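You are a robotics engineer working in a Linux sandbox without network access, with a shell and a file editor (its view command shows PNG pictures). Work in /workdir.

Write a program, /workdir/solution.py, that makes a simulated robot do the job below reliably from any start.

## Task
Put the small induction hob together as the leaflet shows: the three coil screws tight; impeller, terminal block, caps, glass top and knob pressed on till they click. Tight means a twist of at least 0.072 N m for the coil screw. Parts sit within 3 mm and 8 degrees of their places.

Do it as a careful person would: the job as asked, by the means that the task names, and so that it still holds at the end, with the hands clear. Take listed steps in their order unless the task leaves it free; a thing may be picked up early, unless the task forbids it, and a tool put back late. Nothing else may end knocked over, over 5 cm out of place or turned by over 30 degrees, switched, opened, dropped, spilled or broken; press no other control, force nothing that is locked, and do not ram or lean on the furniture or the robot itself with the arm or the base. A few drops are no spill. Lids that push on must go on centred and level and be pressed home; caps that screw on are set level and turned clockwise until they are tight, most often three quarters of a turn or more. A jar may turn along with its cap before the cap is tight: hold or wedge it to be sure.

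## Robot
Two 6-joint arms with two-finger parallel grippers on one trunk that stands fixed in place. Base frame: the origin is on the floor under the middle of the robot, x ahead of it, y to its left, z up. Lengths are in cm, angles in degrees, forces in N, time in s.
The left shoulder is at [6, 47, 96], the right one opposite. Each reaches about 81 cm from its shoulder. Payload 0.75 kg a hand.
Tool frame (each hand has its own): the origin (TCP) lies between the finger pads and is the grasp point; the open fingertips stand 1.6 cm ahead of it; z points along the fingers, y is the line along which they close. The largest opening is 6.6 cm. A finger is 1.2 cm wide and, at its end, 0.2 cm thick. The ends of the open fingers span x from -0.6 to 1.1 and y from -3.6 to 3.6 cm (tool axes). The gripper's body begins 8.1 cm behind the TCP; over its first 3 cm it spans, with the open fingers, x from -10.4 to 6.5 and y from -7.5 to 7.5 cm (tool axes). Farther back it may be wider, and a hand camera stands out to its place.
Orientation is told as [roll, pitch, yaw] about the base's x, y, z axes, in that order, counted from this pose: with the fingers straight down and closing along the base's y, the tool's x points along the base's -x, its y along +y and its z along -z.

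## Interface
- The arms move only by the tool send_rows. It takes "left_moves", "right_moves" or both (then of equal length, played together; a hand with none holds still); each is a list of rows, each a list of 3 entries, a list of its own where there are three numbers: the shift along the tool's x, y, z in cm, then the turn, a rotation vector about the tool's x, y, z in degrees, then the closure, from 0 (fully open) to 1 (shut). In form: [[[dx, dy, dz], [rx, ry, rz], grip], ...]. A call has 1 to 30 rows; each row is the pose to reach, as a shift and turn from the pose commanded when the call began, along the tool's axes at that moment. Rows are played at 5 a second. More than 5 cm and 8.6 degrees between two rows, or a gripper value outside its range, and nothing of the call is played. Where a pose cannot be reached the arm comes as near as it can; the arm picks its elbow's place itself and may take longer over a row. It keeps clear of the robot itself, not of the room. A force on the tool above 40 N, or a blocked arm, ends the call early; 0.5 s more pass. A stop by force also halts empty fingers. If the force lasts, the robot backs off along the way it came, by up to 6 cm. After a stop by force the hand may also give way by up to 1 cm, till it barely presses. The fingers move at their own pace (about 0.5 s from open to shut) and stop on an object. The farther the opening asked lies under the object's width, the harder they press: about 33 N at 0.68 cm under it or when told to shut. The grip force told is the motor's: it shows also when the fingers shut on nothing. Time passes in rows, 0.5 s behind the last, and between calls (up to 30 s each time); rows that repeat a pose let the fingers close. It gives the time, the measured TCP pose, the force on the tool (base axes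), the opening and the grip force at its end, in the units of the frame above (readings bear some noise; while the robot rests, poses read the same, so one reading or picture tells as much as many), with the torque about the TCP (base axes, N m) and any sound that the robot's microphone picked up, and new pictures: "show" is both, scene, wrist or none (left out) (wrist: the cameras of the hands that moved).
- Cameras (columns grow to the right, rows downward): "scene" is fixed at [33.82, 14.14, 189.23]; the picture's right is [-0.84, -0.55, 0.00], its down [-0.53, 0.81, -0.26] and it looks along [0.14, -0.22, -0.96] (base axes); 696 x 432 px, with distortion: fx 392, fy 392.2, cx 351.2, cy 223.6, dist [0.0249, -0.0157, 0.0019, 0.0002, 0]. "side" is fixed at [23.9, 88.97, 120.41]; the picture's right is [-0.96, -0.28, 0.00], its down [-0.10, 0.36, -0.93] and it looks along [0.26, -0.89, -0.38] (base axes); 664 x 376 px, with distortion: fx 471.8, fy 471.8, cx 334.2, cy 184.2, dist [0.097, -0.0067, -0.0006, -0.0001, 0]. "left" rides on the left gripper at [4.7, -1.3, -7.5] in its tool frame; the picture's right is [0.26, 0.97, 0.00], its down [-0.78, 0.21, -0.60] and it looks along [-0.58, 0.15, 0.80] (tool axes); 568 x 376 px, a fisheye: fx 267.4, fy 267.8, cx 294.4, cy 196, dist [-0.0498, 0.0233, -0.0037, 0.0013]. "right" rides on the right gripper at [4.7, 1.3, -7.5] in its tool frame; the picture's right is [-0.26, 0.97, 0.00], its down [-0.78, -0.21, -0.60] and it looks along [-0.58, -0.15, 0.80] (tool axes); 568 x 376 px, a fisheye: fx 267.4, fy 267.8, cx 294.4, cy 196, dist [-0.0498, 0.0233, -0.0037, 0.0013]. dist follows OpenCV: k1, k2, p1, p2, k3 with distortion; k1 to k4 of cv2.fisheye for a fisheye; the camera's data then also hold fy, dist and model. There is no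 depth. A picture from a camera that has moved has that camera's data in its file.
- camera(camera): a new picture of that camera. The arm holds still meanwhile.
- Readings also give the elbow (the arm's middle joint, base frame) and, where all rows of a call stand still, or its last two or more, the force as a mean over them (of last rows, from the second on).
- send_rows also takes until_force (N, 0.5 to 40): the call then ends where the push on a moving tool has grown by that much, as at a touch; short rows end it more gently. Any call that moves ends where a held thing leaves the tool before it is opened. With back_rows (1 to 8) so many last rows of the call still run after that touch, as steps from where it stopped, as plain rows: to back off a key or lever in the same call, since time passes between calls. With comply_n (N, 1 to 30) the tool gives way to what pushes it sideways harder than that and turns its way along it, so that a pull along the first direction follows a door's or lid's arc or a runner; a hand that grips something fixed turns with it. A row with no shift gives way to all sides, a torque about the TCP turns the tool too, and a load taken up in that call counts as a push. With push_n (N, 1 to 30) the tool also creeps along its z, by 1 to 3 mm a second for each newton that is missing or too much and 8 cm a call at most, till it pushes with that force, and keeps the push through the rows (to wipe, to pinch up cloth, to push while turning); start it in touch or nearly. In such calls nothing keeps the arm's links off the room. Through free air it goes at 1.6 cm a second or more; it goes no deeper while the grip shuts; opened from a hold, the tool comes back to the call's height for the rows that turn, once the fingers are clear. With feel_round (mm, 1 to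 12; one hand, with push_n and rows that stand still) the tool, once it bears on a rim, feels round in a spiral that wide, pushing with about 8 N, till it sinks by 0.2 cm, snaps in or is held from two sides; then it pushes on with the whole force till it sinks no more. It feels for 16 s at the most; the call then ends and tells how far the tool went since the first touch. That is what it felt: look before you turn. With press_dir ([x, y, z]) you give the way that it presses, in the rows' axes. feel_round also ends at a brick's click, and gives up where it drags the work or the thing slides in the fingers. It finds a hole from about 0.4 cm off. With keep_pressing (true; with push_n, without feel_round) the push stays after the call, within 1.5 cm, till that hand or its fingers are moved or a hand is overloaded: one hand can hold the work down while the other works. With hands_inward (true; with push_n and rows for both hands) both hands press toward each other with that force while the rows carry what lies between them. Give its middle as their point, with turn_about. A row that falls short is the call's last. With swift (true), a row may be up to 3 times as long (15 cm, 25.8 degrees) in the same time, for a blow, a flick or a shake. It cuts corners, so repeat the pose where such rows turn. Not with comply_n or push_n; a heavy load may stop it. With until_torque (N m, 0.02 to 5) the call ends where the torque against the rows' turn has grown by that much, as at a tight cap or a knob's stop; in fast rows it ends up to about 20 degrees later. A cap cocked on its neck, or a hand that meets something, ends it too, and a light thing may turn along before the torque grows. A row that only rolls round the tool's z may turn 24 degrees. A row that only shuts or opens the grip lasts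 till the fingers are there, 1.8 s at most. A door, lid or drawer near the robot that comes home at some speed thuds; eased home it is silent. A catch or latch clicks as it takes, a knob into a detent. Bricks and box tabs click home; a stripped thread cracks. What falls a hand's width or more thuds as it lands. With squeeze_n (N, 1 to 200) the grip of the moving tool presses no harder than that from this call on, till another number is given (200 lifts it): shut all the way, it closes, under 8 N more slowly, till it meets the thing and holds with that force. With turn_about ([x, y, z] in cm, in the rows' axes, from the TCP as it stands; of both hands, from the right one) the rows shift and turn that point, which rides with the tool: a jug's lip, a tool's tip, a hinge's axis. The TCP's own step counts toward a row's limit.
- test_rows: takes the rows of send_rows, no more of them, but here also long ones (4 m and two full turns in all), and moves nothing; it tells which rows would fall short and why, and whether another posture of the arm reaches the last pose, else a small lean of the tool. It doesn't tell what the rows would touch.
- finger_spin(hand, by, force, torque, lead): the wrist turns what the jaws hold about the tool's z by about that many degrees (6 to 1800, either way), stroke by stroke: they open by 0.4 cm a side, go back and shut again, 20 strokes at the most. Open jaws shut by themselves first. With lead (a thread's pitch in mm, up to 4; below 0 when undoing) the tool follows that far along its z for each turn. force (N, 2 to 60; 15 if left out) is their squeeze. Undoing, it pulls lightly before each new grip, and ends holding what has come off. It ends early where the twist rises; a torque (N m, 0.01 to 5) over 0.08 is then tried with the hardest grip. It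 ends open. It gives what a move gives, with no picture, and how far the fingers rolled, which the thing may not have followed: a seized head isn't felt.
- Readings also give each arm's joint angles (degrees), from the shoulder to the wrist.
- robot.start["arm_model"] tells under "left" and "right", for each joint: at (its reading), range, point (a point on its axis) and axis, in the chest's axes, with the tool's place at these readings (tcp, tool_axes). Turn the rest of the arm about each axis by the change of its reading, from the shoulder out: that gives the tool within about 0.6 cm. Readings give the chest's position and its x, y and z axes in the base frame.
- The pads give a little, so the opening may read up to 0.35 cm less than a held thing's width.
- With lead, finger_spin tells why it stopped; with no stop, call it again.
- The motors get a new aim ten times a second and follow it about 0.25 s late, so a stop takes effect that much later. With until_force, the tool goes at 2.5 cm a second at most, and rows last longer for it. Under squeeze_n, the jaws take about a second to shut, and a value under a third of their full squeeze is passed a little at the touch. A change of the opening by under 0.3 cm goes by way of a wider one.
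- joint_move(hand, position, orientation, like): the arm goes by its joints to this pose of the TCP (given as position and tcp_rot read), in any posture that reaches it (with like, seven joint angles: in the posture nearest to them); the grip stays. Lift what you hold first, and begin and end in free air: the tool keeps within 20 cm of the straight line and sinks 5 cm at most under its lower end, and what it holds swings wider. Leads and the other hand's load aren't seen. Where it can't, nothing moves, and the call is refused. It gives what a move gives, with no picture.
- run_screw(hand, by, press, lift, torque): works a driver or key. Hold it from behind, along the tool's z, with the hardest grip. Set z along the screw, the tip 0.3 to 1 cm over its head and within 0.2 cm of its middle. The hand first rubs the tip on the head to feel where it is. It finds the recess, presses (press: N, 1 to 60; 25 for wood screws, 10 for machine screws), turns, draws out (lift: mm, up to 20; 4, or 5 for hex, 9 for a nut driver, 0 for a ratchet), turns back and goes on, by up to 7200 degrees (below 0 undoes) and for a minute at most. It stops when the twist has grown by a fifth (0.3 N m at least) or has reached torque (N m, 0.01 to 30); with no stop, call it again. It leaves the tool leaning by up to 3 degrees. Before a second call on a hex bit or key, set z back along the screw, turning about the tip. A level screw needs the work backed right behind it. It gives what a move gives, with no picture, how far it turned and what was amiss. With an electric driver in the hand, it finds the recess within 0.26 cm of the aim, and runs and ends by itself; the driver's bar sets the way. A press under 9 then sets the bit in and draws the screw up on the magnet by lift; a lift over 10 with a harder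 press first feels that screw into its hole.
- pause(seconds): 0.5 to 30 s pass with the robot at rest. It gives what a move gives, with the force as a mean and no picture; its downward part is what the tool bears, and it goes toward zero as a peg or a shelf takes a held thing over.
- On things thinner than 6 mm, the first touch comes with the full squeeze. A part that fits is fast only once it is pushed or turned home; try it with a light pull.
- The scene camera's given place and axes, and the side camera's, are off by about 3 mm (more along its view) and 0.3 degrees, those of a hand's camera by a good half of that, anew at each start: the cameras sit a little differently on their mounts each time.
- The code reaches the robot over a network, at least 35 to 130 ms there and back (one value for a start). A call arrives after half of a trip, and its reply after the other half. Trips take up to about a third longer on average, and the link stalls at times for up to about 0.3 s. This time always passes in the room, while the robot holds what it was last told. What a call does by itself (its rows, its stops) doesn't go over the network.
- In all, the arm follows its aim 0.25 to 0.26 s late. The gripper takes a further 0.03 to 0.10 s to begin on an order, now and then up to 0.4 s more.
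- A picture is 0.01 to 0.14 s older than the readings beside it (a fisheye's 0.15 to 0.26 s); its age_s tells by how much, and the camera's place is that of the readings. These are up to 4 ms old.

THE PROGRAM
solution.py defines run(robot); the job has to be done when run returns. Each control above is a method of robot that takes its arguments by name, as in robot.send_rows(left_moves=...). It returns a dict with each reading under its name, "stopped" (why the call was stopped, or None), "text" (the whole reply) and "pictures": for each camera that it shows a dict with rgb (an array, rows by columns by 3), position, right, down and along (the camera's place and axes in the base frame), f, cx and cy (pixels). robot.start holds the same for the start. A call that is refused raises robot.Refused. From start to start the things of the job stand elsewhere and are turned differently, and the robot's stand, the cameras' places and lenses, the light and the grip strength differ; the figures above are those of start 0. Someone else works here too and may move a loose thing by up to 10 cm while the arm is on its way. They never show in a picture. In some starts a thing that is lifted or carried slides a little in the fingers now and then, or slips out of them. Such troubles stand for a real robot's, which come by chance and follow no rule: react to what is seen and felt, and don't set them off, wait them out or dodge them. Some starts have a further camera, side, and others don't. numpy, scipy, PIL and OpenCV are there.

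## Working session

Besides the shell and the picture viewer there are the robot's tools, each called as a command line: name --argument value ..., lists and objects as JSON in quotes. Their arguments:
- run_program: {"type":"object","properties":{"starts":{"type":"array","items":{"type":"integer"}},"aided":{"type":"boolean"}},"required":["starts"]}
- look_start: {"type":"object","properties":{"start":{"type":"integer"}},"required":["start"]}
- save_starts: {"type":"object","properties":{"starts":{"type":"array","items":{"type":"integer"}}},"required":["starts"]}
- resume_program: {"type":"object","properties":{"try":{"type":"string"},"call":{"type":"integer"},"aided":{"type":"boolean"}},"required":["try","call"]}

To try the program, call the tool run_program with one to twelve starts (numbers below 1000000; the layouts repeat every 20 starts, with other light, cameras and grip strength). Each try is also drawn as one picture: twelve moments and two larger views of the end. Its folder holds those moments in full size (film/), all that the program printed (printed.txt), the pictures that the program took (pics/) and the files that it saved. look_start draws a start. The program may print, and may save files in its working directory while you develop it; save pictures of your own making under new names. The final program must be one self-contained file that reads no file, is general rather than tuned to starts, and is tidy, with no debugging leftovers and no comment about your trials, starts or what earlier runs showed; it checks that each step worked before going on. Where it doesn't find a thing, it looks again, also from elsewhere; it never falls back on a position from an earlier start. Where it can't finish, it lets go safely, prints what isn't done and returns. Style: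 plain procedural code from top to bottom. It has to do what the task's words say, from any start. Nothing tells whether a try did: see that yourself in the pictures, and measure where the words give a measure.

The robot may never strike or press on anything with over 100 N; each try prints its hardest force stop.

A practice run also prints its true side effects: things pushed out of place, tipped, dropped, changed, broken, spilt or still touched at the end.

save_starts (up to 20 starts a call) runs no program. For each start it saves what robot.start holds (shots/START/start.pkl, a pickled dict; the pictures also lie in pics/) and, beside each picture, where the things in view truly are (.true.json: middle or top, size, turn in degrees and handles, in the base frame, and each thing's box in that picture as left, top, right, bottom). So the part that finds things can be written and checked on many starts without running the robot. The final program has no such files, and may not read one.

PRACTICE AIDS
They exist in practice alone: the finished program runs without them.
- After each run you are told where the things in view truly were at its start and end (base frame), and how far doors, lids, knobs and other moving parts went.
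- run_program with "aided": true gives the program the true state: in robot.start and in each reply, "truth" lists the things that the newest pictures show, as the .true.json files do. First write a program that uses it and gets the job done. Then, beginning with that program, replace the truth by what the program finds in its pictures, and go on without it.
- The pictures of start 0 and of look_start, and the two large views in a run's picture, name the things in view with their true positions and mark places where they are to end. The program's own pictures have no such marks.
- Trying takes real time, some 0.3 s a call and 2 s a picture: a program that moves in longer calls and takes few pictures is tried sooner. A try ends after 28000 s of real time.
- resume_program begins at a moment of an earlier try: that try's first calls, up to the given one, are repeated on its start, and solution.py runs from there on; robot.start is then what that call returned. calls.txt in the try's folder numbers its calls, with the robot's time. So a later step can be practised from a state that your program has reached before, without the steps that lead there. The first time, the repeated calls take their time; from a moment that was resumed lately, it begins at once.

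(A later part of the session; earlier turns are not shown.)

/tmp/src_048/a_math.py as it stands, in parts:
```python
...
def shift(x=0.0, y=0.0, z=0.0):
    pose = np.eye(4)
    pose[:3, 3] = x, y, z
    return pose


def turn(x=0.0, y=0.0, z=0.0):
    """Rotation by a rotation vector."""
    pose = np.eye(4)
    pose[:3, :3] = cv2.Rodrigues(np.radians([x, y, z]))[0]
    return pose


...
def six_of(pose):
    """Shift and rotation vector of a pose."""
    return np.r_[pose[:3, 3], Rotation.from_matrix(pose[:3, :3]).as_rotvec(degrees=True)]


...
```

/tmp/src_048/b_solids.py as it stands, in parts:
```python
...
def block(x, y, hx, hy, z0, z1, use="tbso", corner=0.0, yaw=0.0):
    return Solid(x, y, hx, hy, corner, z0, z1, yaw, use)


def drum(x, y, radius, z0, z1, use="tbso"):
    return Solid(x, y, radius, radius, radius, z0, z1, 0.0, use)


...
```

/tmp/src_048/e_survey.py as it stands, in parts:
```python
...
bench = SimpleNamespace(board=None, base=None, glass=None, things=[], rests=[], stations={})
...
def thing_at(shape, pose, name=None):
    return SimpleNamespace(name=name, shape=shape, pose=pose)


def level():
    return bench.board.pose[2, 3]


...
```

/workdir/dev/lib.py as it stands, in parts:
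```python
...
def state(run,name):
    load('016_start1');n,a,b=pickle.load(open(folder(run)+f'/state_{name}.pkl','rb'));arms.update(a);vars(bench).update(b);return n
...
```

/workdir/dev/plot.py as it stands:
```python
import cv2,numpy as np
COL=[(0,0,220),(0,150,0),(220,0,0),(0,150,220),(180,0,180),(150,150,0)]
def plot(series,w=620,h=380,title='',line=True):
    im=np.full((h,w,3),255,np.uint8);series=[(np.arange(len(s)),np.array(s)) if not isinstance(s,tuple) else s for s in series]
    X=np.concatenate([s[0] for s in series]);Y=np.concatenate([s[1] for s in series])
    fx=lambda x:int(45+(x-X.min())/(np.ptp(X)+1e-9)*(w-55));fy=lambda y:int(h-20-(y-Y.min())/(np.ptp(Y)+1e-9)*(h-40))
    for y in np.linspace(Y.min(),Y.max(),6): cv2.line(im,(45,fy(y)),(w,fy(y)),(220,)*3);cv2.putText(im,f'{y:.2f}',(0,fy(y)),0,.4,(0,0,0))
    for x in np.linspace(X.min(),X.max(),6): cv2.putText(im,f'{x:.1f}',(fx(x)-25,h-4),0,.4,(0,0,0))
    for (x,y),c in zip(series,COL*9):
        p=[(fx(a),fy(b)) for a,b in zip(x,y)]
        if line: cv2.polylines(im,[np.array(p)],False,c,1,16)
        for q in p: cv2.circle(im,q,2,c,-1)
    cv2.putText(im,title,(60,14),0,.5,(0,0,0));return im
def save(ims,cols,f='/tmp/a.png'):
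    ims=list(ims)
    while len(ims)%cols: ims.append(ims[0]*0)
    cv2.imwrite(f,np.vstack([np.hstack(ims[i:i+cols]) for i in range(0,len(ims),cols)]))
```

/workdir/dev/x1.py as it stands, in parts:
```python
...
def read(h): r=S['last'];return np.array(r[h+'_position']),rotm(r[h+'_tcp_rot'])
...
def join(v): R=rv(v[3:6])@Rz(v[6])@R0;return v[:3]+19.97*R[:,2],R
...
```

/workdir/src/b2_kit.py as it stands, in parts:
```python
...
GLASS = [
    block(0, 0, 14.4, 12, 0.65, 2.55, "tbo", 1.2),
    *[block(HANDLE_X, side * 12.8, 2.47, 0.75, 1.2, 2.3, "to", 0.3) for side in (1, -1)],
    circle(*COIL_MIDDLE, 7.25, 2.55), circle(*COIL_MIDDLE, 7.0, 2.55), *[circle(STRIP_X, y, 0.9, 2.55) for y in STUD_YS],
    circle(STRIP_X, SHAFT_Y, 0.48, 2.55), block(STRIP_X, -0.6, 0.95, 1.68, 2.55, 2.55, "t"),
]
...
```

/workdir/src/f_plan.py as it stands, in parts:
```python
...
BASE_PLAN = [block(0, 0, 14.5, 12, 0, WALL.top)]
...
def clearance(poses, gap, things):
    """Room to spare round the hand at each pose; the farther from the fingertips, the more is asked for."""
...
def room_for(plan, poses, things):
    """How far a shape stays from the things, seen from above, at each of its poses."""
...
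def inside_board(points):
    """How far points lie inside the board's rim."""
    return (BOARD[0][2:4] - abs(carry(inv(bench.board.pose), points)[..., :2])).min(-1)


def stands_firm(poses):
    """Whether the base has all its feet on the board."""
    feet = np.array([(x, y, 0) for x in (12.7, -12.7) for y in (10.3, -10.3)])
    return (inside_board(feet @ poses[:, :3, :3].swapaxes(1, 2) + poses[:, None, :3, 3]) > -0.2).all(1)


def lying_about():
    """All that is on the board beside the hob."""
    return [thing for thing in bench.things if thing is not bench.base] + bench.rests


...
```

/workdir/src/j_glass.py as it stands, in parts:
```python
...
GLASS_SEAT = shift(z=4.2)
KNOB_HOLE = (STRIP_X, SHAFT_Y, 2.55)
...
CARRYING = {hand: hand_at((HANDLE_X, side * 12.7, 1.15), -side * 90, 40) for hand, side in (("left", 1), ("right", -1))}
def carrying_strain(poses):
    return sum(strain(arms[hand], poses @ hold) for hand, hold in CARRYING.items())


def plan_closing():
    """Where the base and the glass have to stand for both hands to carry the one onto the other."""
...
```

```bash
cd /workdir && cat dev/drv.py dev/show.py; grep -v ">>" runs/052_start15/notes.txt | cut -c1-170 | head -150
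```

```text
# drv.py RUN:start : the driver's story
import sys,glob,re
num=lambda s:[float(x) for x in re.findall(r'-?\d+\.?\d*',s)]
F=lambda v,k=2:','.join(f'{x:.{k}f}'.replace('0.','.') if abs(x)<1 else f'{x:.{k}f}' for x in v)
for f in sorted(glob.glob('/workdir/runs/'+sys.argv[1].replace(':','_start'))):
  out=''
  for l in open(f+'/notes.txt'):
    m=re.match(r'(\d+) c(\d+) v(-?\d+) (.*)',l)
    if not m: continue
    t,c,v,s=m.groups();n=num(s)
    if s.startswith('lying'): out+=f'\n{t} c{c} v{v} ly{F(n[:1])}'
    elif s.startswith('driver'): out+=f' | v{v} d{F(n[:1])} {F(n[1:4],1)} b{F(n[4:5],1)}'
    elif s.startswith('touch'): out+=f' T{F(n[:1])} {F(n[1:3],1)} F{n[6]:.0f}'
    elif s.startswith('rolled'): out+=f' R{s.split()[1][0]}{s.split()[2][0]}{n[0]:.0f} {F(n[1:4],1)} F{n[6]:.0f}'
    elif s.startswith('STATE') and out: out+=f' [{s.split()[1]} c{c}]'
    elif s.startswith('SETBACK') and out: out+=' X:'+s[8:40]
  if out: print('==',f[-7:],out)
# show.py RUN cols size zoom idx... : crops round the fingertips with the model's edges; size 0 = whole
exec(open('/workdir/dev/lib.py').read())
def recorded(run):
    global L,VW
    L=pickle.load(open(folder(run)+'/log.pkl','rb'));VW=pickle.load(open(folder(run)+'/views.pkl','rb'));load('016_start1')
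def get(k,after=True):
    d=VW[k]
    for h,a in arms.items(): a.errors=d['errors'][h];a.mount=d['mounts'][h]
    v=view_at(L,d['i']);bench.board=thing_at(BOARD,d['board'])
    bench.things=[thing_at(KINDS[t[0]].shape,t[1],t[0]) for t in (d.get('after',d['things']) if after else d['things'])]
    for t in bench.things:
        if t.name=='glass top': bench.glass=t
        if t.name=='base':
            bench.base=t
            if isinstance(d.get('solids'),list): t.shape=d['solids']
    return v
def crop(v,k,size,zoom,marks=True,at=None):
    im=overlay(v,[sighting(v,t,bench.things) for t in bench.things] if marks else [],zoom,False)
    if size:
        u=project(v,carry(v.tool.pose,(.8,0,3)) if at is None else at);u=(np.array(v.image.shape[1::-1])-1-u)*zoom
        im=cv2.getRectSubPix(im,(int(size*zoom),int(size*zoom*.8)),tuple(u))
    cv2.putText(im,str(k),(5,22),0,.7,(0,255,255),2);return im
if __name__=='__main__' and len(sys.argv)>4 and 'show' in sys.argv[0]:
    recorded(sys.argv[1]);ims=[]
    for a in sys.argv[5:]:
        k=int(a.strip('n'));ims.append(crop(get(k),k,int(sys.argv[3]),int(sys.argv[4]),'n' not in a))
    save(ims,int(sys.argv[2]))
def cal026():
    recorded('026');V=[get(k) for k in range(len(VW))];E,B,P=pickle.load(open('/workdir/dev/data/cal026.pkl','rb'))
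    set_errors(np.r_[E['left'],E['right']],V);bench.board.pose=B
    for t,p in zip(bench.things,P): t.pose=p
    for v in V: mask_view(v)
    return V
1263 c825 v1 confirm base 0.73 [ 0.03 -0.02 0.06 -0.01 0.17 -0.03]
1269 c829 v1 slide [ 55.68 -3.5 -91.63] [ 55.75 -3.27 -92.17] [ 0.19 0.33 0.02 -0.06 0.31 0.03] [2.46 1.9 5. 2.16]
1271 c830 v1 slide [ 57.16 -2.35 -91.12] [ 57.27 -2.19 -92.17] [ 0.33 0.38 0. -0.14 0.3 0.02] [1.8 2.69 4.81 3.04]
1272 c831 v1 slide [ 58.21 -1.24 -94.58] [ 58.04 -1.47 -95.21] [-0.04 -0.1 -0.01 -0.33 -0.13 -0.03] [2.4 3.21 2.03 3.15]
1273 c832 v1 slide [ 58.25 -1.68 -104.16] [ 58.29 -1.47 -104.33] [ 0.08 0.26 -0.01 -0. 0.23 0.01] [ 5.51 0.46 -5.42 -0.27]
1274 c833 v1 slide [ 59.13 -1.78 -113.55] [ 59.04 -1.47 -113.45] [-0.12 0.34 -0.02 -0.09 0.25 0.02] [ 5.71 0.08 -4.43 1. ]
1276 c834 v1 slide [ 59.64 -1.8 -119.64] [ 59.54 -1.47 -119.53] [-0.12 0.35 -0.03 -0.1 0.27 -0.02] [ 5.15 -0.19 -4.25 2.12]
1291 c843 v3 confirm base 0.74 [ 0.06 0.01 0.04 0.03 0.04 -0.06]
1297 c847 v3 slide [ 59.79 -1.5 -128.74] [ 59.79 -1.47 -128.74] [-0. 0.04 -0.02 0. 0.03 -0.03] [ 4.09 4.05 -3.79 -3.39]
1298 c848 v3 slide [ 59.72 -1.65 -137.51] [ 59.79 -1.47 -137.85] [ 0.1 0.25 -0.02 -0.04 0.18 -0.06] [ 4.51 3.13 -4.52 -3.04]
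1300 c849 v3 slide [ 59.21 -1.69 -146.66] [ 59.29 -1.47 -146.95] [ 0.11 0.28 -0.04 -0. 0.24 -0.04] [ 4.39 2.54 -5.05 -1.98]
1301 c850 v3 slide [ 59.96 -1.64 -155.86] [ 59.79 -1.47 -156.05] [-0.15 0.22 -0.07 -0.22 0.17 -0.05] [ 5.84 2.03 -4.78 -1.12]
1302 c851 v3 slide [ 59.22 -1.7 -165.24] [ 59.04 -1.47 -165.15] [-0.2 0.25 -0.05 -0.16 0.19 -0.07] [ 4.27 1.12 -5.88 -0.23]
1303 c852 v3 slide [ 58.58 -1.65 -173.86] [ 58.29 -1.47 -174.25] [-0.21 0.25 -0.04 -0.38 0.23 -0.08] [ 4.16 0.47 -6.06 0.74]
1304 c853 v3 slide [ 57.7 -1.07 179.79] [ 57.29 -0.73 179.68] [-0.38 0.38 -0.07 -0.45 0.32 -0.08] [ 2.01 0.41 -6.05 1.78]
1305 c854 v3 slide [ 56.47 1.86 -179.37] [ 56.55 1.47 179.68] [ 0.28 -0.29 -0.08 -0.12 -0.21 -0.08] [-4.68 5.5 0.19 3.77]
1307 c855 v3 slide [ 56.5 3.88 -179.25] [ 56.56 3.68 179.68] [ 0.29 -0.1 -0.06 -0.16 0.02 -0.08] [-2.44 5.62 1.95 4.1 ]
1308 c856 v3 slide [ 56.53 6.02 -179.77] [ 56.58 5.88 179.68] [ 0.16 -0.09 -0.06 -0.06 -0.01 -0.06] [-2.33 5.56 1.82 4.12]
1309 c857 v3 slide [ 56.59 8.21 -179.26] [ 56.59 8.09 179.68] [ 0.21 -0.03 -0.06 -0.23 0.09 -0.09] [-2.5 5.62 1.96 4.05]
1310 c858 v3 slide [ 56.16 9.74 -179.9 ] [ 56.1 9.55 179.68] [ 0.03 -0.13 -0.07 -0.15 -0.12 -0.08] [-3.46 5.13 -0.26 3.97]
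1325 c866 v4 lying 0.8 [ 0.02 0.03 0.1 0.34 -0.04 0.22]
1345 c882 v4 lowered 2.4 [ 0.03 -0.09 0.14] [-2.5 0.5 9.8]
1350 c884 v4 swing [-0.27 0.37 -0.16] [3.9 0.4 2.6]
1350 c885 v4 swing [ 0.14 -0.16 -0.24] [-5.7 2.5 7.7]
1351 c886 v4 swing [ 0.06 -0.14 -0.23] [ 6.1 -2.2 -0.1]
1355 c890 v5 driver 0.71 [-0.39 -0.16 7.65] [-0.3 0.05 0.45] 3.29
1365 c893 v6 driver 0.66 [-0.29 -0.17 7.52] [-0.24 0.04 0.33] 3.29
1365 c893 v6 confirm base 0.79 [ 0.02 0.05 -0.01 -0.02 -0.03 -0. ]
1372 c901 v6 lowered 4.17 [ 0.02 -0.02 0.17] [-5.1 4.3 6.8]
1372 c901 v6 touch 4.87 [ 0.02 -0.02 0.17] [-5.1 4.3 6.8]
1376 c902 v6 rolled False False 141.09 [-0.19 0.06 4.72] [0.6 0.9 7.3]
1381 c905 v7 driver 0.57 [-0.18 -0.08 7.51] [-0.26 0.05 0.31] 3.25
1381 c905 v7 confirm base 0.77 [-0.15 0.06 0.24 -0.01 0.04 0.01]
1391 c917 v7 lowered 5.43 [ 0.09 -0.05 -0.04] [-6.3 4.7 4.8]
1391 c917 v7 touch 4.76 [ 0.09 -0.05 -0.04] [-6.3 4.7 4.8]
1394 c918 v7 rolled False False 141.63 [-0.87 -0.29 4.12] [-4.9 3.8 0.1]
1400 c921 v8 driver 0.62 [-0.31 -0.19 7.61] [-0.32 0.03 0.41] 3.25
1400 c921 v8 confirm base 0.78 [ 0.08 0.02 0.2 -0. 0. 0.1 ]
1408 c931 v8 lowered 4.43 [ 0.15 -0.06 -0.07] [ 2.5 -2.6 5.6]
1408 c931 v8 touch 4.68 [ 0.15 -0.06 -0.07] [ 2.5 -2.6 5.6]
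1412 c932 v8 rolled False False 141.49 [-0.85 -0.16 4.05] [ 0.7 -2. 0.8]
1417 c935 v9 driver 0.64 [-0.33 -0.23 7.68] [-0.34 0.02 0.48] 3.25
1417 c935 v9 confirm base 0.77 [-0.04 0.04 0.18 0. 0.01 0.01]
1425 c944 v9 lowered 4.95 [ 0.09 -0.01 -0.07] [-1.6 2.1 8.5]
1425 c944 v9 touch 4.61 [ 0.09 -0.01 -0.07] [-1.6 2.1 8.5]
1428 c945 v9 rolled False True 75.74 [-1.19 -0.54 4.24] [ 1.2 -2.1 1.9]
1434 c949 v10 driver 0.63 [ 0.53 -0.13 7.54] [-0.29 0.03 0.39] 3.25
1434 c949 v10 confirm base 0.78 [ 0.08 -0.06 0.05 -0.01 -0. -0.1 ]
1441 c957 v10 lowered 4.06 [0.1 0.04 0.01] [-8.8 8. 5.6]
1441 c957 v10 touch 4.62 [0.1 0.04 0.01] [-8.8 8. 5.6]
1448 c958 v10 rolled True False -2.12 [-0.43 0.43 4.52] [-1.8 3.3 3. ]
1452 c961 v11 driver 0.69 [-0.24 -0.21 7.63] [-0.34 0.03 0.44] 3.25
1452 c961 v11 confirm base 0.79 [ 0.02 0. 0.09 0.02 -0.07 0.09]
1459 c969 v11 lowered 2.41 [ 0.05 -0.02 0.01] [-2.3 2. 8.7]
1459 c969 v11 touch 4.64 [ 0.05 -0.02 0.01] [-2.3 2. 8.7]
1463 c970 v11 rolled False True 93.82 [-0.83 0.02 4.32] [ 2.5 -1.7 3.2]
1469 c974 v12 driver 0.63 [ 0.19 -0.18 7.61] [-0.31 0.03 0.43] 3.25
1469 c974 v12 confirm base 0.78 [ 0.01 -0.05 0.03 -0. -0.05 -0.02]
1477 c984 v12 lowered 2.49 [ 0.08 0.06 -0.15] [-8.2 8.2 6.5]
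1477 c984 v12 touch 4.49 [ 0.08 0.06 -0.15] [-8.2 8.2 6.5]
1484 c985 v12 rolled True False -3.0 [-0.13 0.06 4.39] [-1.1 0.5 3.8]
1488 c988 v13 driver 0.7 [-0.14 -0.19 7.65] [-0.35 0.03 0.46] 3.25
1488 c988 v13 confirm base 0.77 [-0.16 0.16 0.19 0. -0.01 0.09]
1494 c996 v13 lowered 1.44 [ 0.03 0.02 -0.01] [ 3. -1.2 8.3]
1494 c996 v13 touch 4.48 [ 0.03 0.02 -0.01] [ 3. -1.2 8.3]
1498 c997 v13 rolled False False 141.05 [-0.74 -0.19 3.91] [ 2.4 -4.3 1.4]
1504 c1000 v14 driver 0.69 [-0.27 -0.23 7.59] [-0.34 0.02 0.4 ] 3.25
1504 c1000 v14 confirm base 0.74 [-0.06 0.05 0.4 0.02 0.06 -0.03]
1511 c1009 v14 lowered 2.62 [-0.06 -0.27 -0.77] [-4.9 2.5 6.3]
1511 c1009 v14 touch 3.71 [-0.06 -0.27 -0.77] [-4.9 2.5 6.3]
1515 c1010 v14 rolled False False 140.63 [-0.57 -0.38 3.71] [ 1.9 -2. 8.6]
1521 c1013 v15 driver 0.66 [-0.3 -0.25 7.59] [-0.34 0.02 0.4 ] 3.25
1521 c1013 v15 confirm base 0.76 [ 0.07 -0.17 0.25 -0.01 0.04 -0.06]
1525 c1018 v15 lowered 0.41 [ 0.05 -0.02 0.25] [ 1.5 -0.2 8.5]
1525 c1018 v15 touch 4.48 [ 0.05 -0.02 0.25] [ 1.5 -0.2 8.5]
1529 c1019 v15 rolled False False 141.55 [-0.76 -0.34 3.86] [ 0.3 -2. 1.2]
1535 c1022 v16 driver 0.66 [-0.27 -0.27 7.58] [-0.33 0.02 0.39] 3.25
1535 c1022 v16 confirm base 0.78 [ 0.1 0.03 0.1 -0.01 -0.02 -0.02]
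1540 c1028 v16 lowered 1.8 [ 0.13 -0.1 0.27] [-2.5 1.9 7.6]
1540 c1028 v16 touch 4.6 [ 0.13 -0.1 0.27] [-2.5 1.9 7.6]
1544 c1029 v16 rolled False False 140.79 [-0.77 -0.16 4.02] [ 2.2 -2.5 3.9]
1549 c1032 v17 driver 0.66 [-0.32 -0.3 7.58] [-0.33 0.01 0.39] 3.25
1549 c1032 v17 confirm base 0.77 [-0.08 0.02 0.21 -0.01 -0. 0.07]
1555 c1039 v17 lowered 2.88 [ 0.06 -0.04 0.07] [-1.9 1.3 6.5]
1555 c1039 v17 touch 4.5 [ 0.06 -0.04 0.07] [-1.9 1.3 6.5]
1559 c1040 v17 rolled False False 140.96 [-0.84 -0.14 3.92] [-7. 6.3 0. ]
1564 c1043 v18 driver 0.64 [-0.36 -0.29 7.59] [-0.35 0.01 0.39] 3.25
1564 c1043 v18 confirm base 0.78 [ 0.06 -0.04 0.15 -0.01 -0.02 0. ]
1569 c1048 v18 lowered 0.95 [-0.14 0.12 0. ] [-0.2 0.5 7. ]
1569 c1048 v18 touch 4.5 [-0.14 0.12 0. ] [-0.2 0.5 7. ]
1572 c1049 v18 rolled False False 141.49 [-0.36 0.32 4.19] [ 3. -1.5 8.5]
1578 c1052 v19 driver 0.59 [-0.06 -0.06 7.46] [-0.24 0.04 0.26] 3.25
1578 c1052 v19 confirm base 0.76 [-0.14 -0.04 0.28 -0.03 0.1 -0.03]
1584 c1060 v19 lowered 2.54 [-0.1 -0.02 -0.14] [-5.6 3.6 7.9]
1584 c1060 v19 touch 4.36 [-0.1 -0.02 -0.14] [-5.6 3.6 7.9]
1589 c1061 v19 rolled False False 141.52 [ 0.01 -0.01 4.16] [ 2.1 -1.5 7.8]
1595 c1064 v20 driver 0.61 [-0.25 0.01 7.42] [-0.23 0.06 0.22] 3.25
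1595 c1064 v20 confirm base 0.79 [ 0.14 0.01 0.1 -0.01 -0.01 -0.11]
1599 c1069 v20 lowered 1.44 [-0.01 0.01 0.17] [-3.2 2.2 6.6]
1599 c1069 v20 touch 4.53 [-0.01 0.01 0.17] [-3.2 2.2 6.6]
1602 c1070 v20 rolled False False 141.45 [-0.32 -0.06 4.32] [-6.5 5.9 5.5]
1608 c1073 v21 driver 0.63 [-0.06 -0.09 7.44] [-0.27 0.03 0.24] 3.25
1608 c1073 v21 confirm base 0.77 [-0.07 -0. 0.19 -0.03 0.05 0.1 ]
1615 c1081 v21 lowered 1.17 [-0.03 0.03 -0.22] [-7.7 7.8 6. ]
1615 c1081 v21 touch 4.24 [-0.03 0.03 -0.22] [-7.7 7.8 6. ]
1620 c1082 v21 rolled False False 141.8 [-0.05 -0.01 4.15] [-2.1 2.4 7. ]
1648 c1094 v22 lying 0.75 [ 0.37 0.4 0.1 0.2 0.36 -2.41]
1648 c1094 v22 SETBACK a screw does not get tight
1663 c1104 v22 STATE t19 00:53:32 cpu 8
1670 c1107 v24 confirm base 0.76 [ 0.07 -0.01 0.1 0.23 0.01 0.27]
1676 c1111 v24 slide [ 56.46 7.06 177.88] [ 56.47 7.43 -179.82] [-0.31 -0.21 -0. 0.47 0.08 -0.02] [ 4.84 -2.63 -3.81 -5.79]
1678 c1112 v24 slide [ 56.42 4.9 178.55] [ 56.43 5.21 -179.82] [-0.22 -0.12 -0.01 0.33 0.11 -0.04] [ 2.69 -3.29 -2.76 -4.99]
1679 c1113 v24 slide [ 56.47 2.54 178.34] [ 56.38 2.98 -179.82] [-0.35 -0.03 -0. 0.27 0.22 -0.01] [ 3.02 -3.24 -3.08 -5.2 ]
1680 c1114 v24 slide [ 56.84 0.54 178.78] [ 56.83 0.76 -179.82] [-0.2 -0.14 0.01 0.27 0.05 0. ] [ 3.64 -3.2 -1.91 -4.93]
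1681 c1115 v24 slide [ 57.81 -1.81 178.66] [ 57.79 -1.47 -179.82] [-0.23 -0.06 0.03 0.27 0.17 -0.01] [ 4.78 -2.9 -1.05 -4.75]
1682 c1116 v24 slide [ 58.41 -1.91 171.21] [ 58.54 -1.47 171.13] [ 0.14 0.47 -0. 0.11 0.46 -0.04] [ 5.9 1.92 -4.27 -1.32]
1683 c1117 v24 slide [ 59.13 -1.73 161.31] [ 59.29 -1.47 162.08] [-0. 0.13 0.01 0.28 0.12 -0.05] [ 6. 1.41 -4.32 -0.25]
1685 c1118 v24 slide [ 59.92 -1.64 154.44] [ 59.79 -1.47 153.03] [ 0.2 0.44 0.04 -0.31 0.43 -0.05] [ 6.06 0.35 -4.48 0.74]
1686 c1119 v24 slide [ 59.34 -1.78 143.46] [ 59.29 -1.47 143.98] [-0.18 0.28 -0.01 -0.02 0.16 -0.06] [ 5.47 -0.29 -6.04 1.63]
1687 c1120 v24 slide [ 59.76 -1.79 135.4 ] [ 59.79 -1.47 134.93] [ 0.17 0.39 0.02 -0.02 0.39 -0.05] [ 5.57 -1.07 -4.51 2.94]
1688 c1121 v24 slide [ 59.85 -1.67 126.44] [ 59.79 -1.47 125.88] [ 0.12 0.25 0.05 -0.09 0.31 -0.06] [ 5.25 -1.83 -4.87 4.01]
1689 c1122 v24 slide [ 59.34 -1.54 116.88] [ 59.29 -1.47 116.83] [-0.01 0.11 0.03 -0.08 0.06 -0.05] [ 4.67 -2.86 -5.19 5.14]
1690 c1123 v24 slide [ 58.87 -1.57 106.61] [ 59.29 -1.47 107.78] [ 0.12 0.2 0.05 0.31 -0.19 -0.06] [ 4.28 -3.69 -4.06 5.86]
1706 c1132 v26 confirm base 0.78 [-0.03 -0.17 0.05 0.15 0.07 0.29]
1712 c1136 v26 slide [ 58.78 -1.95 101.29] [ 59.04 -1.47 100.97] [ 0.33 0.57 -0.01 0.18 0.51 -0.02] [ 4.88 0.77 -4.89 -0.53]
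1713 c1137 v26 slide [58.11 -1.73 92.54] [58.29 -1.47 92.5 ] [ 0.18 0.28 -0.01 0.17 0.27 -0.02] [ 4.35 0.86 -4.9 0.52]
1714 c1138 v26 slide [56.94 -2.3 88.2 ] [57.09 -2.21 89.68] [-0.22 -0.1 -0.04 0.47 -0.24 -0.01] [-0.15 -1.22 -6.23 -0.54]
1716 c1139 v26 slide [55.54 -3.31 88.48] [55.68 -3.32 89.68] [-0.16 -0.18 -0.04 0.4 -0.27 -0.01] [-1.56 -2.56 -4.39 -2.06]
1717 c1140 v26 slide [53.8 -4.5 88.69] [54.02 -4.43 89.68] [-0.03 -0.06 -0.07 0.43 -0.14 -0.04] [-1.69 -2.53 -4.42 -2.06]
1722 c1145 v26 ---- sensor holder right 25 2.87
1732 c1148 v27 refit sensor holder 0.79 [-0.02 -0.01 -0. 0. -0. 0. ]
1738 c1155 v27 at grasp [-0.05 -0.06 -0.01] [ 0.6 0.5 -3.6]
1740 c1156 v27 soft 1.55 7.1
1741 c1157 v27 closed [ 0.1 -0.06 0.16] 1.49
1750 c1161 v28 in hand 0.7 [-0.16 0.02 0.02 -0.04 -0.27 0. ] far 0.01 [-0.22 0.01 0.15 -0.04 -0.37 0. ]
1750 c1161 v28 confirm base 0.78 [-0.1 0.13 0.04 0.11 0. -0.25]
1752 c1163 v29 in hand 0.75 [-0.01 0. 0.02 -0.03 -0.3 0. ] far 0.0 [-0.02 -0. 0.05 -0.03 -1.23 0. ]
1752 c1163 v29 confirm base 0.77 [-0.01 -0. 0.05 0.21 0.02 -0.02]
1752 c1163 v29 room [0.15] 0.97820894510058
1760 c1173 v29 lowered 2.72 [ 0.07 0.05 -0.1 ] [-9.3 -9. 7.4]
1764 c1174 v29 seated [ 0.08 0.07 -0.12]
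1769 c1179 v30 confirm base 0.79 [ 0. -0. 0.08 0.05 -0. -0. ]
1769 c1179 v30 refit sensor holder 0.84 [-0. 0.02 0.06 -0.72 -0.49 0. ]
1769 c1179 v30 STATE t22 00:56:36 cpu 11
1769 c1179 v30 ---- heat sensor right 25 2.82
1775 c1181 v31 refit heat sensor 0.74 [ 0.11 0.17 0. 0. -0. -0. ]
1782 c1189 v31 at grasp [-0.01 0.02 0.25] [-19.4 -10.9 28.3]
1788 c1190 v31 soft 1.8 8.0
1789 c1191 v31 closed [-0. 0.14 0.24] 1.43
1797 c1194 v32 in hand 0.68 [-0.36 -0.01 -0.09 0. -0.48 -0. ] far 0.01 [-0.28 0. -0.26 -0. -0.84 0. ]
```

```bash
cd /workdir && grep -v ">>" runs/052_start15/notes.txt | cut -c1-170 | sed -n '160,215p'; cat > /tmp/t.py <<'E'
exec(open('/workdir/dev/lib.py').read())
state('052:15','t24')
t=time.time();station,place=plan_closing();print(six_of(station)[[0,1,5]],six_of(place)[[0,1,5]],time.time()-t)
others = [thing for thing in lying_about() if thing is not bench.glass]
print([ (t.name,t.pose[:3,3]) for t in bench.things])
base = thing_at([block(0, 0, 15.4, 13, 0, 5.3), drum(*KNOB_HOLE[:2], 1.5, 0, 8)], station)
base2 = thing_at([block(0, 0, 14.5, 12, 0, 5), drum(*KNOB_HOLE[:2], .5, 0, 8)], station)
for yaw in (-50,-45,-40,-35,-30,-25,-20):
    print('yaw',yaw)
    for x in range(41,50):
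        P=np.array([shift(x,y,level())@turn(z=yaw) for y in range(20,31)])
        a=inside_board(P[:,:3,3])>6;b=room_for(GLASS[:3],P,[base2,*others])>.3;c=carrying_strain(P);d=np.min([clearance(P@h,6.3,[base2,*others]) for h in CARRYING.values()],0)>0
        print(x,' '.join('  b ' if not a[i] else '  r ' if not b[i] else '  c ' if not d[i] else f'{c[i]:4.1f}' for i in range(len(P))))
for yaw in (-6,-2,2,6):
    print('base yaw',yaw)
    for x in np.arange(55,60.1,1):
        P=np.array([shift(x,y,level())@turn(z=yaw) for y in np.arange(-8,0,1)])
        a=stands_firm(P);b=room_for(BASE_PLAN,P,others)>0.1;c=carrying_strain(P@GLASS_SEAT)
        print(x,' '.join('  b ' if not a[i] else '  r ' if not b[i] else f'{c[i]:4.1f}' for i in range(len(P))))
E
python /tmp/t.py
```

```text
1827 c1216 v35 lying 0.76 [ 0.02 0.03 0.09 0.32 -0. 0.04]
1847 c1235 v35 lowered 2.41 [ 0.14 0.06 -0.12] [-1.5 -1.3 7.5]
1857 c1241 v36 lying 0.78 [ 0.2 0.12 0.08 0.23 0.17 -1.15]
1857 c1241 v36 STATE t24 00:57:51 cpu 12
1866 c1245 v38 confirm base 0.74 [-0.01 0.02 0.09 0.14 0. 0.02]
1872 c1249 v38 slide [55.53 -3.55 89.33] [55.47 -3.56 88.41] [ 0.17 0.12 -0.02 -0.29 0.17 -0.02] [2.17 2.2 5.17 2.08]
1873 c1250 v38 slide [56.8 -2.49 89.37] [56.75 -2.51 88.41] [ 0.19 0.13 0.03 -0.29 0.14 0. ] [1.82 2.83 4.56 2.78]
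1874 c1251 v38 slide [58.08 -1.44 89.36] [58.04 -1.47 88.41] [ 0.2 0.11 0.01 -0.28 0.15 -0. ] [1.99 2.85 4.4 2.82]
1875 c1252 v38 slide [58.14 -1.56 80.02] [58.04 -1.47 79.33] [ 0.09 0.21 0.01 -0.26 0.22 -0.01] [ 4.98 0.05 -5.19 0.32]
1876 c1253 v38 slide [58.87 -1.64 69.97] [58.79 -1.47 70.25] [-0.16 0.16 -0.02 -0.03 0.1 -0.03] [ 5.33 -0.5 -4.53 1.24]
1878 c1254 v38 slide [59.53 -1.39 60.87] [59.54 -1.47 61.17] [-0.07 -0.07 0. 0.04 -0.18 -0. ] [ 4.95 -1.07 -4.15 2.08]
1890 c1262 v40 confirm base 0.72 [-0.03 -0.04 0.03 0.08 0.09 0.2 ]
1895 c1266 v40 slide [59.62 -1.66 51.48] [59.79 -1.47 51.84] [ 0.13 0.13 -0.02 0.28 0.17 -0.05] [ 4.9 3.6 -4.51 -3.66]
1897 c1267 v40 slide [59.49 -1.73 42.69] [59.79 -1.47 42.81] [ 0.27 0.27 -0.04 0.34 0.22 -0.05] [ 5.31 2.96 -4.82 -2.47]
1898 c1268 v40 slide [59.02 -1.68 33.82] [59.29 -1.47 33.78] [ 0.26 0.27 -0.06 0.27 0.17 -0.07] [ 5.26 2.26 -5.11 -1.41]
1899 c1269 v40 slide [59.85 -1.56 24.33] [59.79 -1.47 24.75] [-0.13 0.07 -0.06 0.05 -0.03 -0.05] [ 6.68 1.59 -4.57 -0.54]
1900 c1270 v40 slide [58.99 -1.88 15.62] [59.04 -1.47 15.72] [ 0.03 0.46 -0.06 0.06 0.32 -0.08] [ 4.99 0.49 -5.7 0.21]
1901 c1271 v40 slide [58.44 -1.8 6.81] [58.29 -1.47 6.69] [-0.11 0.39 -0.09 -0.19 0.31 -0.08] [ 5. 0.2 -5.38 1.48]
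1902 c1272 v40 slide [57.6 -2.86 2.13] [57.74 -2.82 3.68] [-0.15 -0.07 -0.1 0.41 -0.37 -0.08] [ 2.45 -3.72 -5.88 -1.4 ]
1904 c1273 v40 slide [57.37 -4.8 2.3 ] [57.3 -4.85 3.68] [-0.33 -0.16 -0.1 0.18 -0.41 -0.09] [ 2.18 -4.42 -2.68 -2.72]
1905 c1274 v40 slide [57.04 -6.24 2.7 ] [57.01 -6.2 3.68] [-0.21 -0.02 -0.08 0.14 -0.22 -0.09] [ 1.42 -4.31 -2.77 -2.9 ]
1921 c1283 v41 confirm glass top 0.69 [-0.07 0.16 0.04 -0.02 0.11 0.46]
1927 c1287 v41 slide [58.26 35.26 -0.55] [57.18 34.34 -5.11] [-0.03 -1.03 -0.05] [-1.45 -1.16]
1928 c1288 v41 slide [55.84 32.91 -6.54] [55.2 32.94 -9.79] [ 0.1 -0.12 -0.05] [-1.49 -1.6 ]
1930 c1289 v41 slide [ 54. 31.59 -11.01] [ 53.22 31.55 -14.48] [-0.01 -0.27 -0.08] [-1.58 -1.3 ]
1931 c1290 v41 slide [ 51.62 30.04 -17.27] [ 51.24 30.15 -19.16] [ 0.03 -0.05 -0.07] [-1.58 -1.52]
1932 c1291 v41 slide [ 49.46 28.55 -22.53] [ 49.26 28.75 -23.84] [ 0.07 0.07 -0.06] [-1.53 -1.64]
1933 c1292 v41 slide [ 47.55 27.33 -26.99] [ 47.28 27.35 -28.52] [ 0.03 -0.15 -0.08] [-1.47 -1.64]
1934 c1293 v41 slide [ 45.85 25.83 -31.32] [ 45.3 25.96 -33.2 ] [-0.2 -0.12 -0.07] [-1.38 -1.78]
1935 c1294 v41 slide [ 44.75 24.71 -33.25] [ 43.98 25.03 -36.32] [-0.21 -0.12 -0.08] [-1.6 -1.63]
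1943 c1300 v42 confirm glass top 0.65 [ 0.22 0.02 0.05 -0.01 0.08 1.69]
1948 c1304 v42 slide [ 44.72 24.63 -32.44] [ 43.98 25.03 -36.32] [-0.04 -0.16 -0.03] [-0.88 0.5 ]
1956 c1310 v43 confirm glass top 0.66 [ 0.03 -0.03 0.04 -0.01 0.09 0.45]
1962 c1314 v43 slide [ 44.68 24.62 -32.38] [ 43.98 25.03 -36.32] [ 0.02 -0.16 -0.01] [-0.77 0.49]
1970 c1320 v44 confirm glass top 0.64 [ 0. 0.01 0.05 -0.01 0.11 0.27]
1975 c1324 v44 slide [ 44.78 24.64 -32.99] [ 43.98 25.03 -36.32] [-0.19 -0.1 -0.02] [-0.74 0.47]
1983 c1330 v45 confirm glass top 0.67 [-0.01 0.01 0.06 -0.01 0.12 0.22]
1988 c1334 v45 slide [ 44.76 24.64 -32.77] [ 43.98 25.03 -36.32] [-0.14 -0.12 0. ] [-0.99 0.58]
1993 c1338 v45 SETBACK the glass does not get to its place
2006 c1348 v45 STATE t25 01:01:20 cpu 15
[57.01 -6.2   3.68] [ 43.98  25.03 -36.32] 0.4289872646331787
[('glass top', array([59.16, 35.74, 75.09])), ('base', array([53.68, -4.61, 75.18])), ('screwdriver', array([40.25, 51.01, 73.89])), ('knob', array([ 40.33, -39.1 ,  75.09]))]
yaw -50
41   b    b    b    b    b    b    b    b    b    b    b 
42   b    b    b    b    b    b    b    b    b    b    b 
43   r    r    r    r   3.7  4.1  4.8  5.6  inf   r    r 
44   r    r    r    r   inf  inf  inf  inf  inf  inf   r 
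45   r    r    r    r   inf  inf  inf  inf  inf  inf   r 
46   r    r    r    r   inf  inf  inf  inf  inf  inf  inf
47   r    r    r    r   inf  inf  inf  inf  inf  inf  inf
48   r    r    r    r   inf  inf  inf  inf  inf  inf  inf
49   r    r    r    r   inf  inf  inf  inf  inf  inf  inf
yaw -45
41   b    b    b    b    b    b    b    b    b    b    b 
42   b    b    b    b    b    b    b    b    b    b    b 
43   r    r    r    r   1.9  2.1  2.6  3.3   r    r    r 
44   r    r    r    r   2.7  3.0  3.6  4.3  5.3   r    r 
45   r    r    r    r   3.8  4.2  4.8  5.6  inf  inf   r 
46   r    r    r    r   inf  inf  inf  inf  inf  inf  inf
47   r    r    r    r   inf  inf  inf  inf  inf  inf  inf
48   r    r    r    r   inf  inf  inf  inf  inf  inf  inf
49   r    r    r    r   inf  inf  inf  inf  inf  inf  inf
yaw -40
41   b    b    b    b    b    b    b    b    b    b    b 
42   b    b    b    b    b    b    b    b    b    b    b 
43   r    r    r    r   0.9  1.0  1.4   r    r    r    r 
44   r    r    r    r   1.3  1.5  1.9  2.5   r    r    r 
45   r    r    r    r   2.0  2.2  2.7  3.4   r    r    r 
46   r    r    r    r   2.9  3.2  3.8  4.5  5.5  inf   r 
47   r    r    r    r   4.1  4.5  5.1  6.0  inf  inf  inf
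48   r    r    r    r   inf  inf  inf  inf  inf  inf  inf
49   r    r    r    r    c   inf  inf  inf  inf  inf  inf
yaw -35
41   b    b    b    b    b    b    b    b    b    b    b 
42   b    b    b    b    b    b    b    b    b    b    b 
43   r    r    r    r   0.7  0.7  1.0  1.4   r    r    r 
44   r    r    r    r   0.7  0.8  1.1  1.6   r    r    r 
45   r    r    r    r   0.9  1.1  1.5  2.1   r    r    r 
46   r    r    r    r   1.4  1.7  2.2  2.9   r    r    r 
47   r    r    r    r    c   2.6  3.1  3.9  4.8  inf   r 
48   r    r    r    r    c   3.7  4.3  5.2  inf  inf  inf
49   r    r    r    r    c   inf  inf  inf  inf  inf  inf
yaw -30
41   b    b    b    b    b    b    b    b    b    b    b 
42   b    b    b    b    b    b    b    b    b    b    b 
43   r    r    r   0.6  0.6  0.7  0.9  1.2  1.8  2.5   r 
44   r    r    r   0.6  0.6  0.7  1.0  1.5  2.1   r    r 
45   r    r    r    c    c    c   1.2  1.8   r    r    r 
46   r    r    r    c    c    c   1.5  2.1   r    r    r 
47   r    r    r    r    c    c   2.0  2.7   r    r    r 
48   r    r    r    r    c    c   2.8  3.7  inf  inf   r 
49   r    r    r    r    c    c    c    c   inf  inf  inf
yaw -25
41   b    b    b    b    b    b    b    b    b    b    b 
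42   b    b    b    b    b    b    b    b    b    b    b 
43   r    r    r    c    c   0.6  0.8  1.2  1.8  2.5  3.4
44   r    r    r    c    c    c   1.0  1.5  2.1  2.9   r 
45   r    r    r    c    c    c   1.2  1.8  2.5  3.4   r 
46   r    r    r    c    c    c   1.5  2.2  3.0   r    r 
47   r    r    r    c    c    c    c    c   3.5   r    r 
48   r    r    r    c    c    c    c    c    c    r    r 
49   r    r    r    c    c    c    c    c    c    c    r 
yaw -20
41   b    b    b    b    b    b    b    b    b    b    b 
42   b    b    b    b    b    b    b    b    b    b    b 
43   r    r    c    c    c    c   0.9  1.4  2.0  2.7  3.7
44   r    r    c    c    c    c   1.2  1.7  2.4  3.2  inf
45   r    r    c    c    c    c    c    c    c   inf  inf
46   r    r    c    c    c    c    c    c    c    c    r 
47   r    r    c    c    c    c    c    c    c    c    r 
48   r    r    c    c    c    c    c    c    c    c    r 
49   r    r    r    c    c    c    c    c    c    c    r 
base yaw -6
55.0   r    r    r    r    r    r    r    r 
56.0   r    r    r   inf  inf  3.2  2.8   r 
57.0   r    r    r   inf  inf  inf  inf  3.4
58.0   r   inf  inf  inf  inf  inf  inf  inf
59.0   r   inf  inf  inf  inf  inf  inf  inf
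60.0   r   inf  inf  inf  inf  inf  inf  inf
base yaw -2
55.0   r    r    r    r    r    r    r    r 
56.0   r    r    r    r   1.9  1.6  1.3  1.1
57.0   r   inf  inf  3.3  2.8  2.4  2.0  1.7
58.0   r   inf  inf  inf  inf  3.4  3.0  2.7
59.0   r   inf  inf  inf  inf  inf  inf  4.0
60.0   r   inf  inf  inf  inf  inf  inf  inf
base yaw 2
55.0   r    r    r    r    r    r    r    r 
56.0   r   1.7  1.4  1.1  0.9  0.7  0.6  0.6
57.0   r   2.5  2.1  1.7  1.5  1.3  1.2  1.2
58.0   r   3.6  3.1  2.8  2.5  2.3  2.2  2.1
59.0   r   inf  inf  4.2  3.9  3.7  3.5  3.5
60.0   r   inf  inf  inf  inf  5.4  5.3  5.2
base yaw 6
55.0   r    r    r    r    r    r    r    r 
56.0   r    r    r    r    r    r    r   1.3
57.0   r    r   1.6  1.5  1.5  1.6  1.8  2.0
58.0   r    r   2.7  2.6  2.6  2.6  2.8  3.0
59.0   r    r   4.2  4.0  4.0  4.0  inf  inf
60.0   r    r   6.1  inf  inf  inf  inf  inf
```

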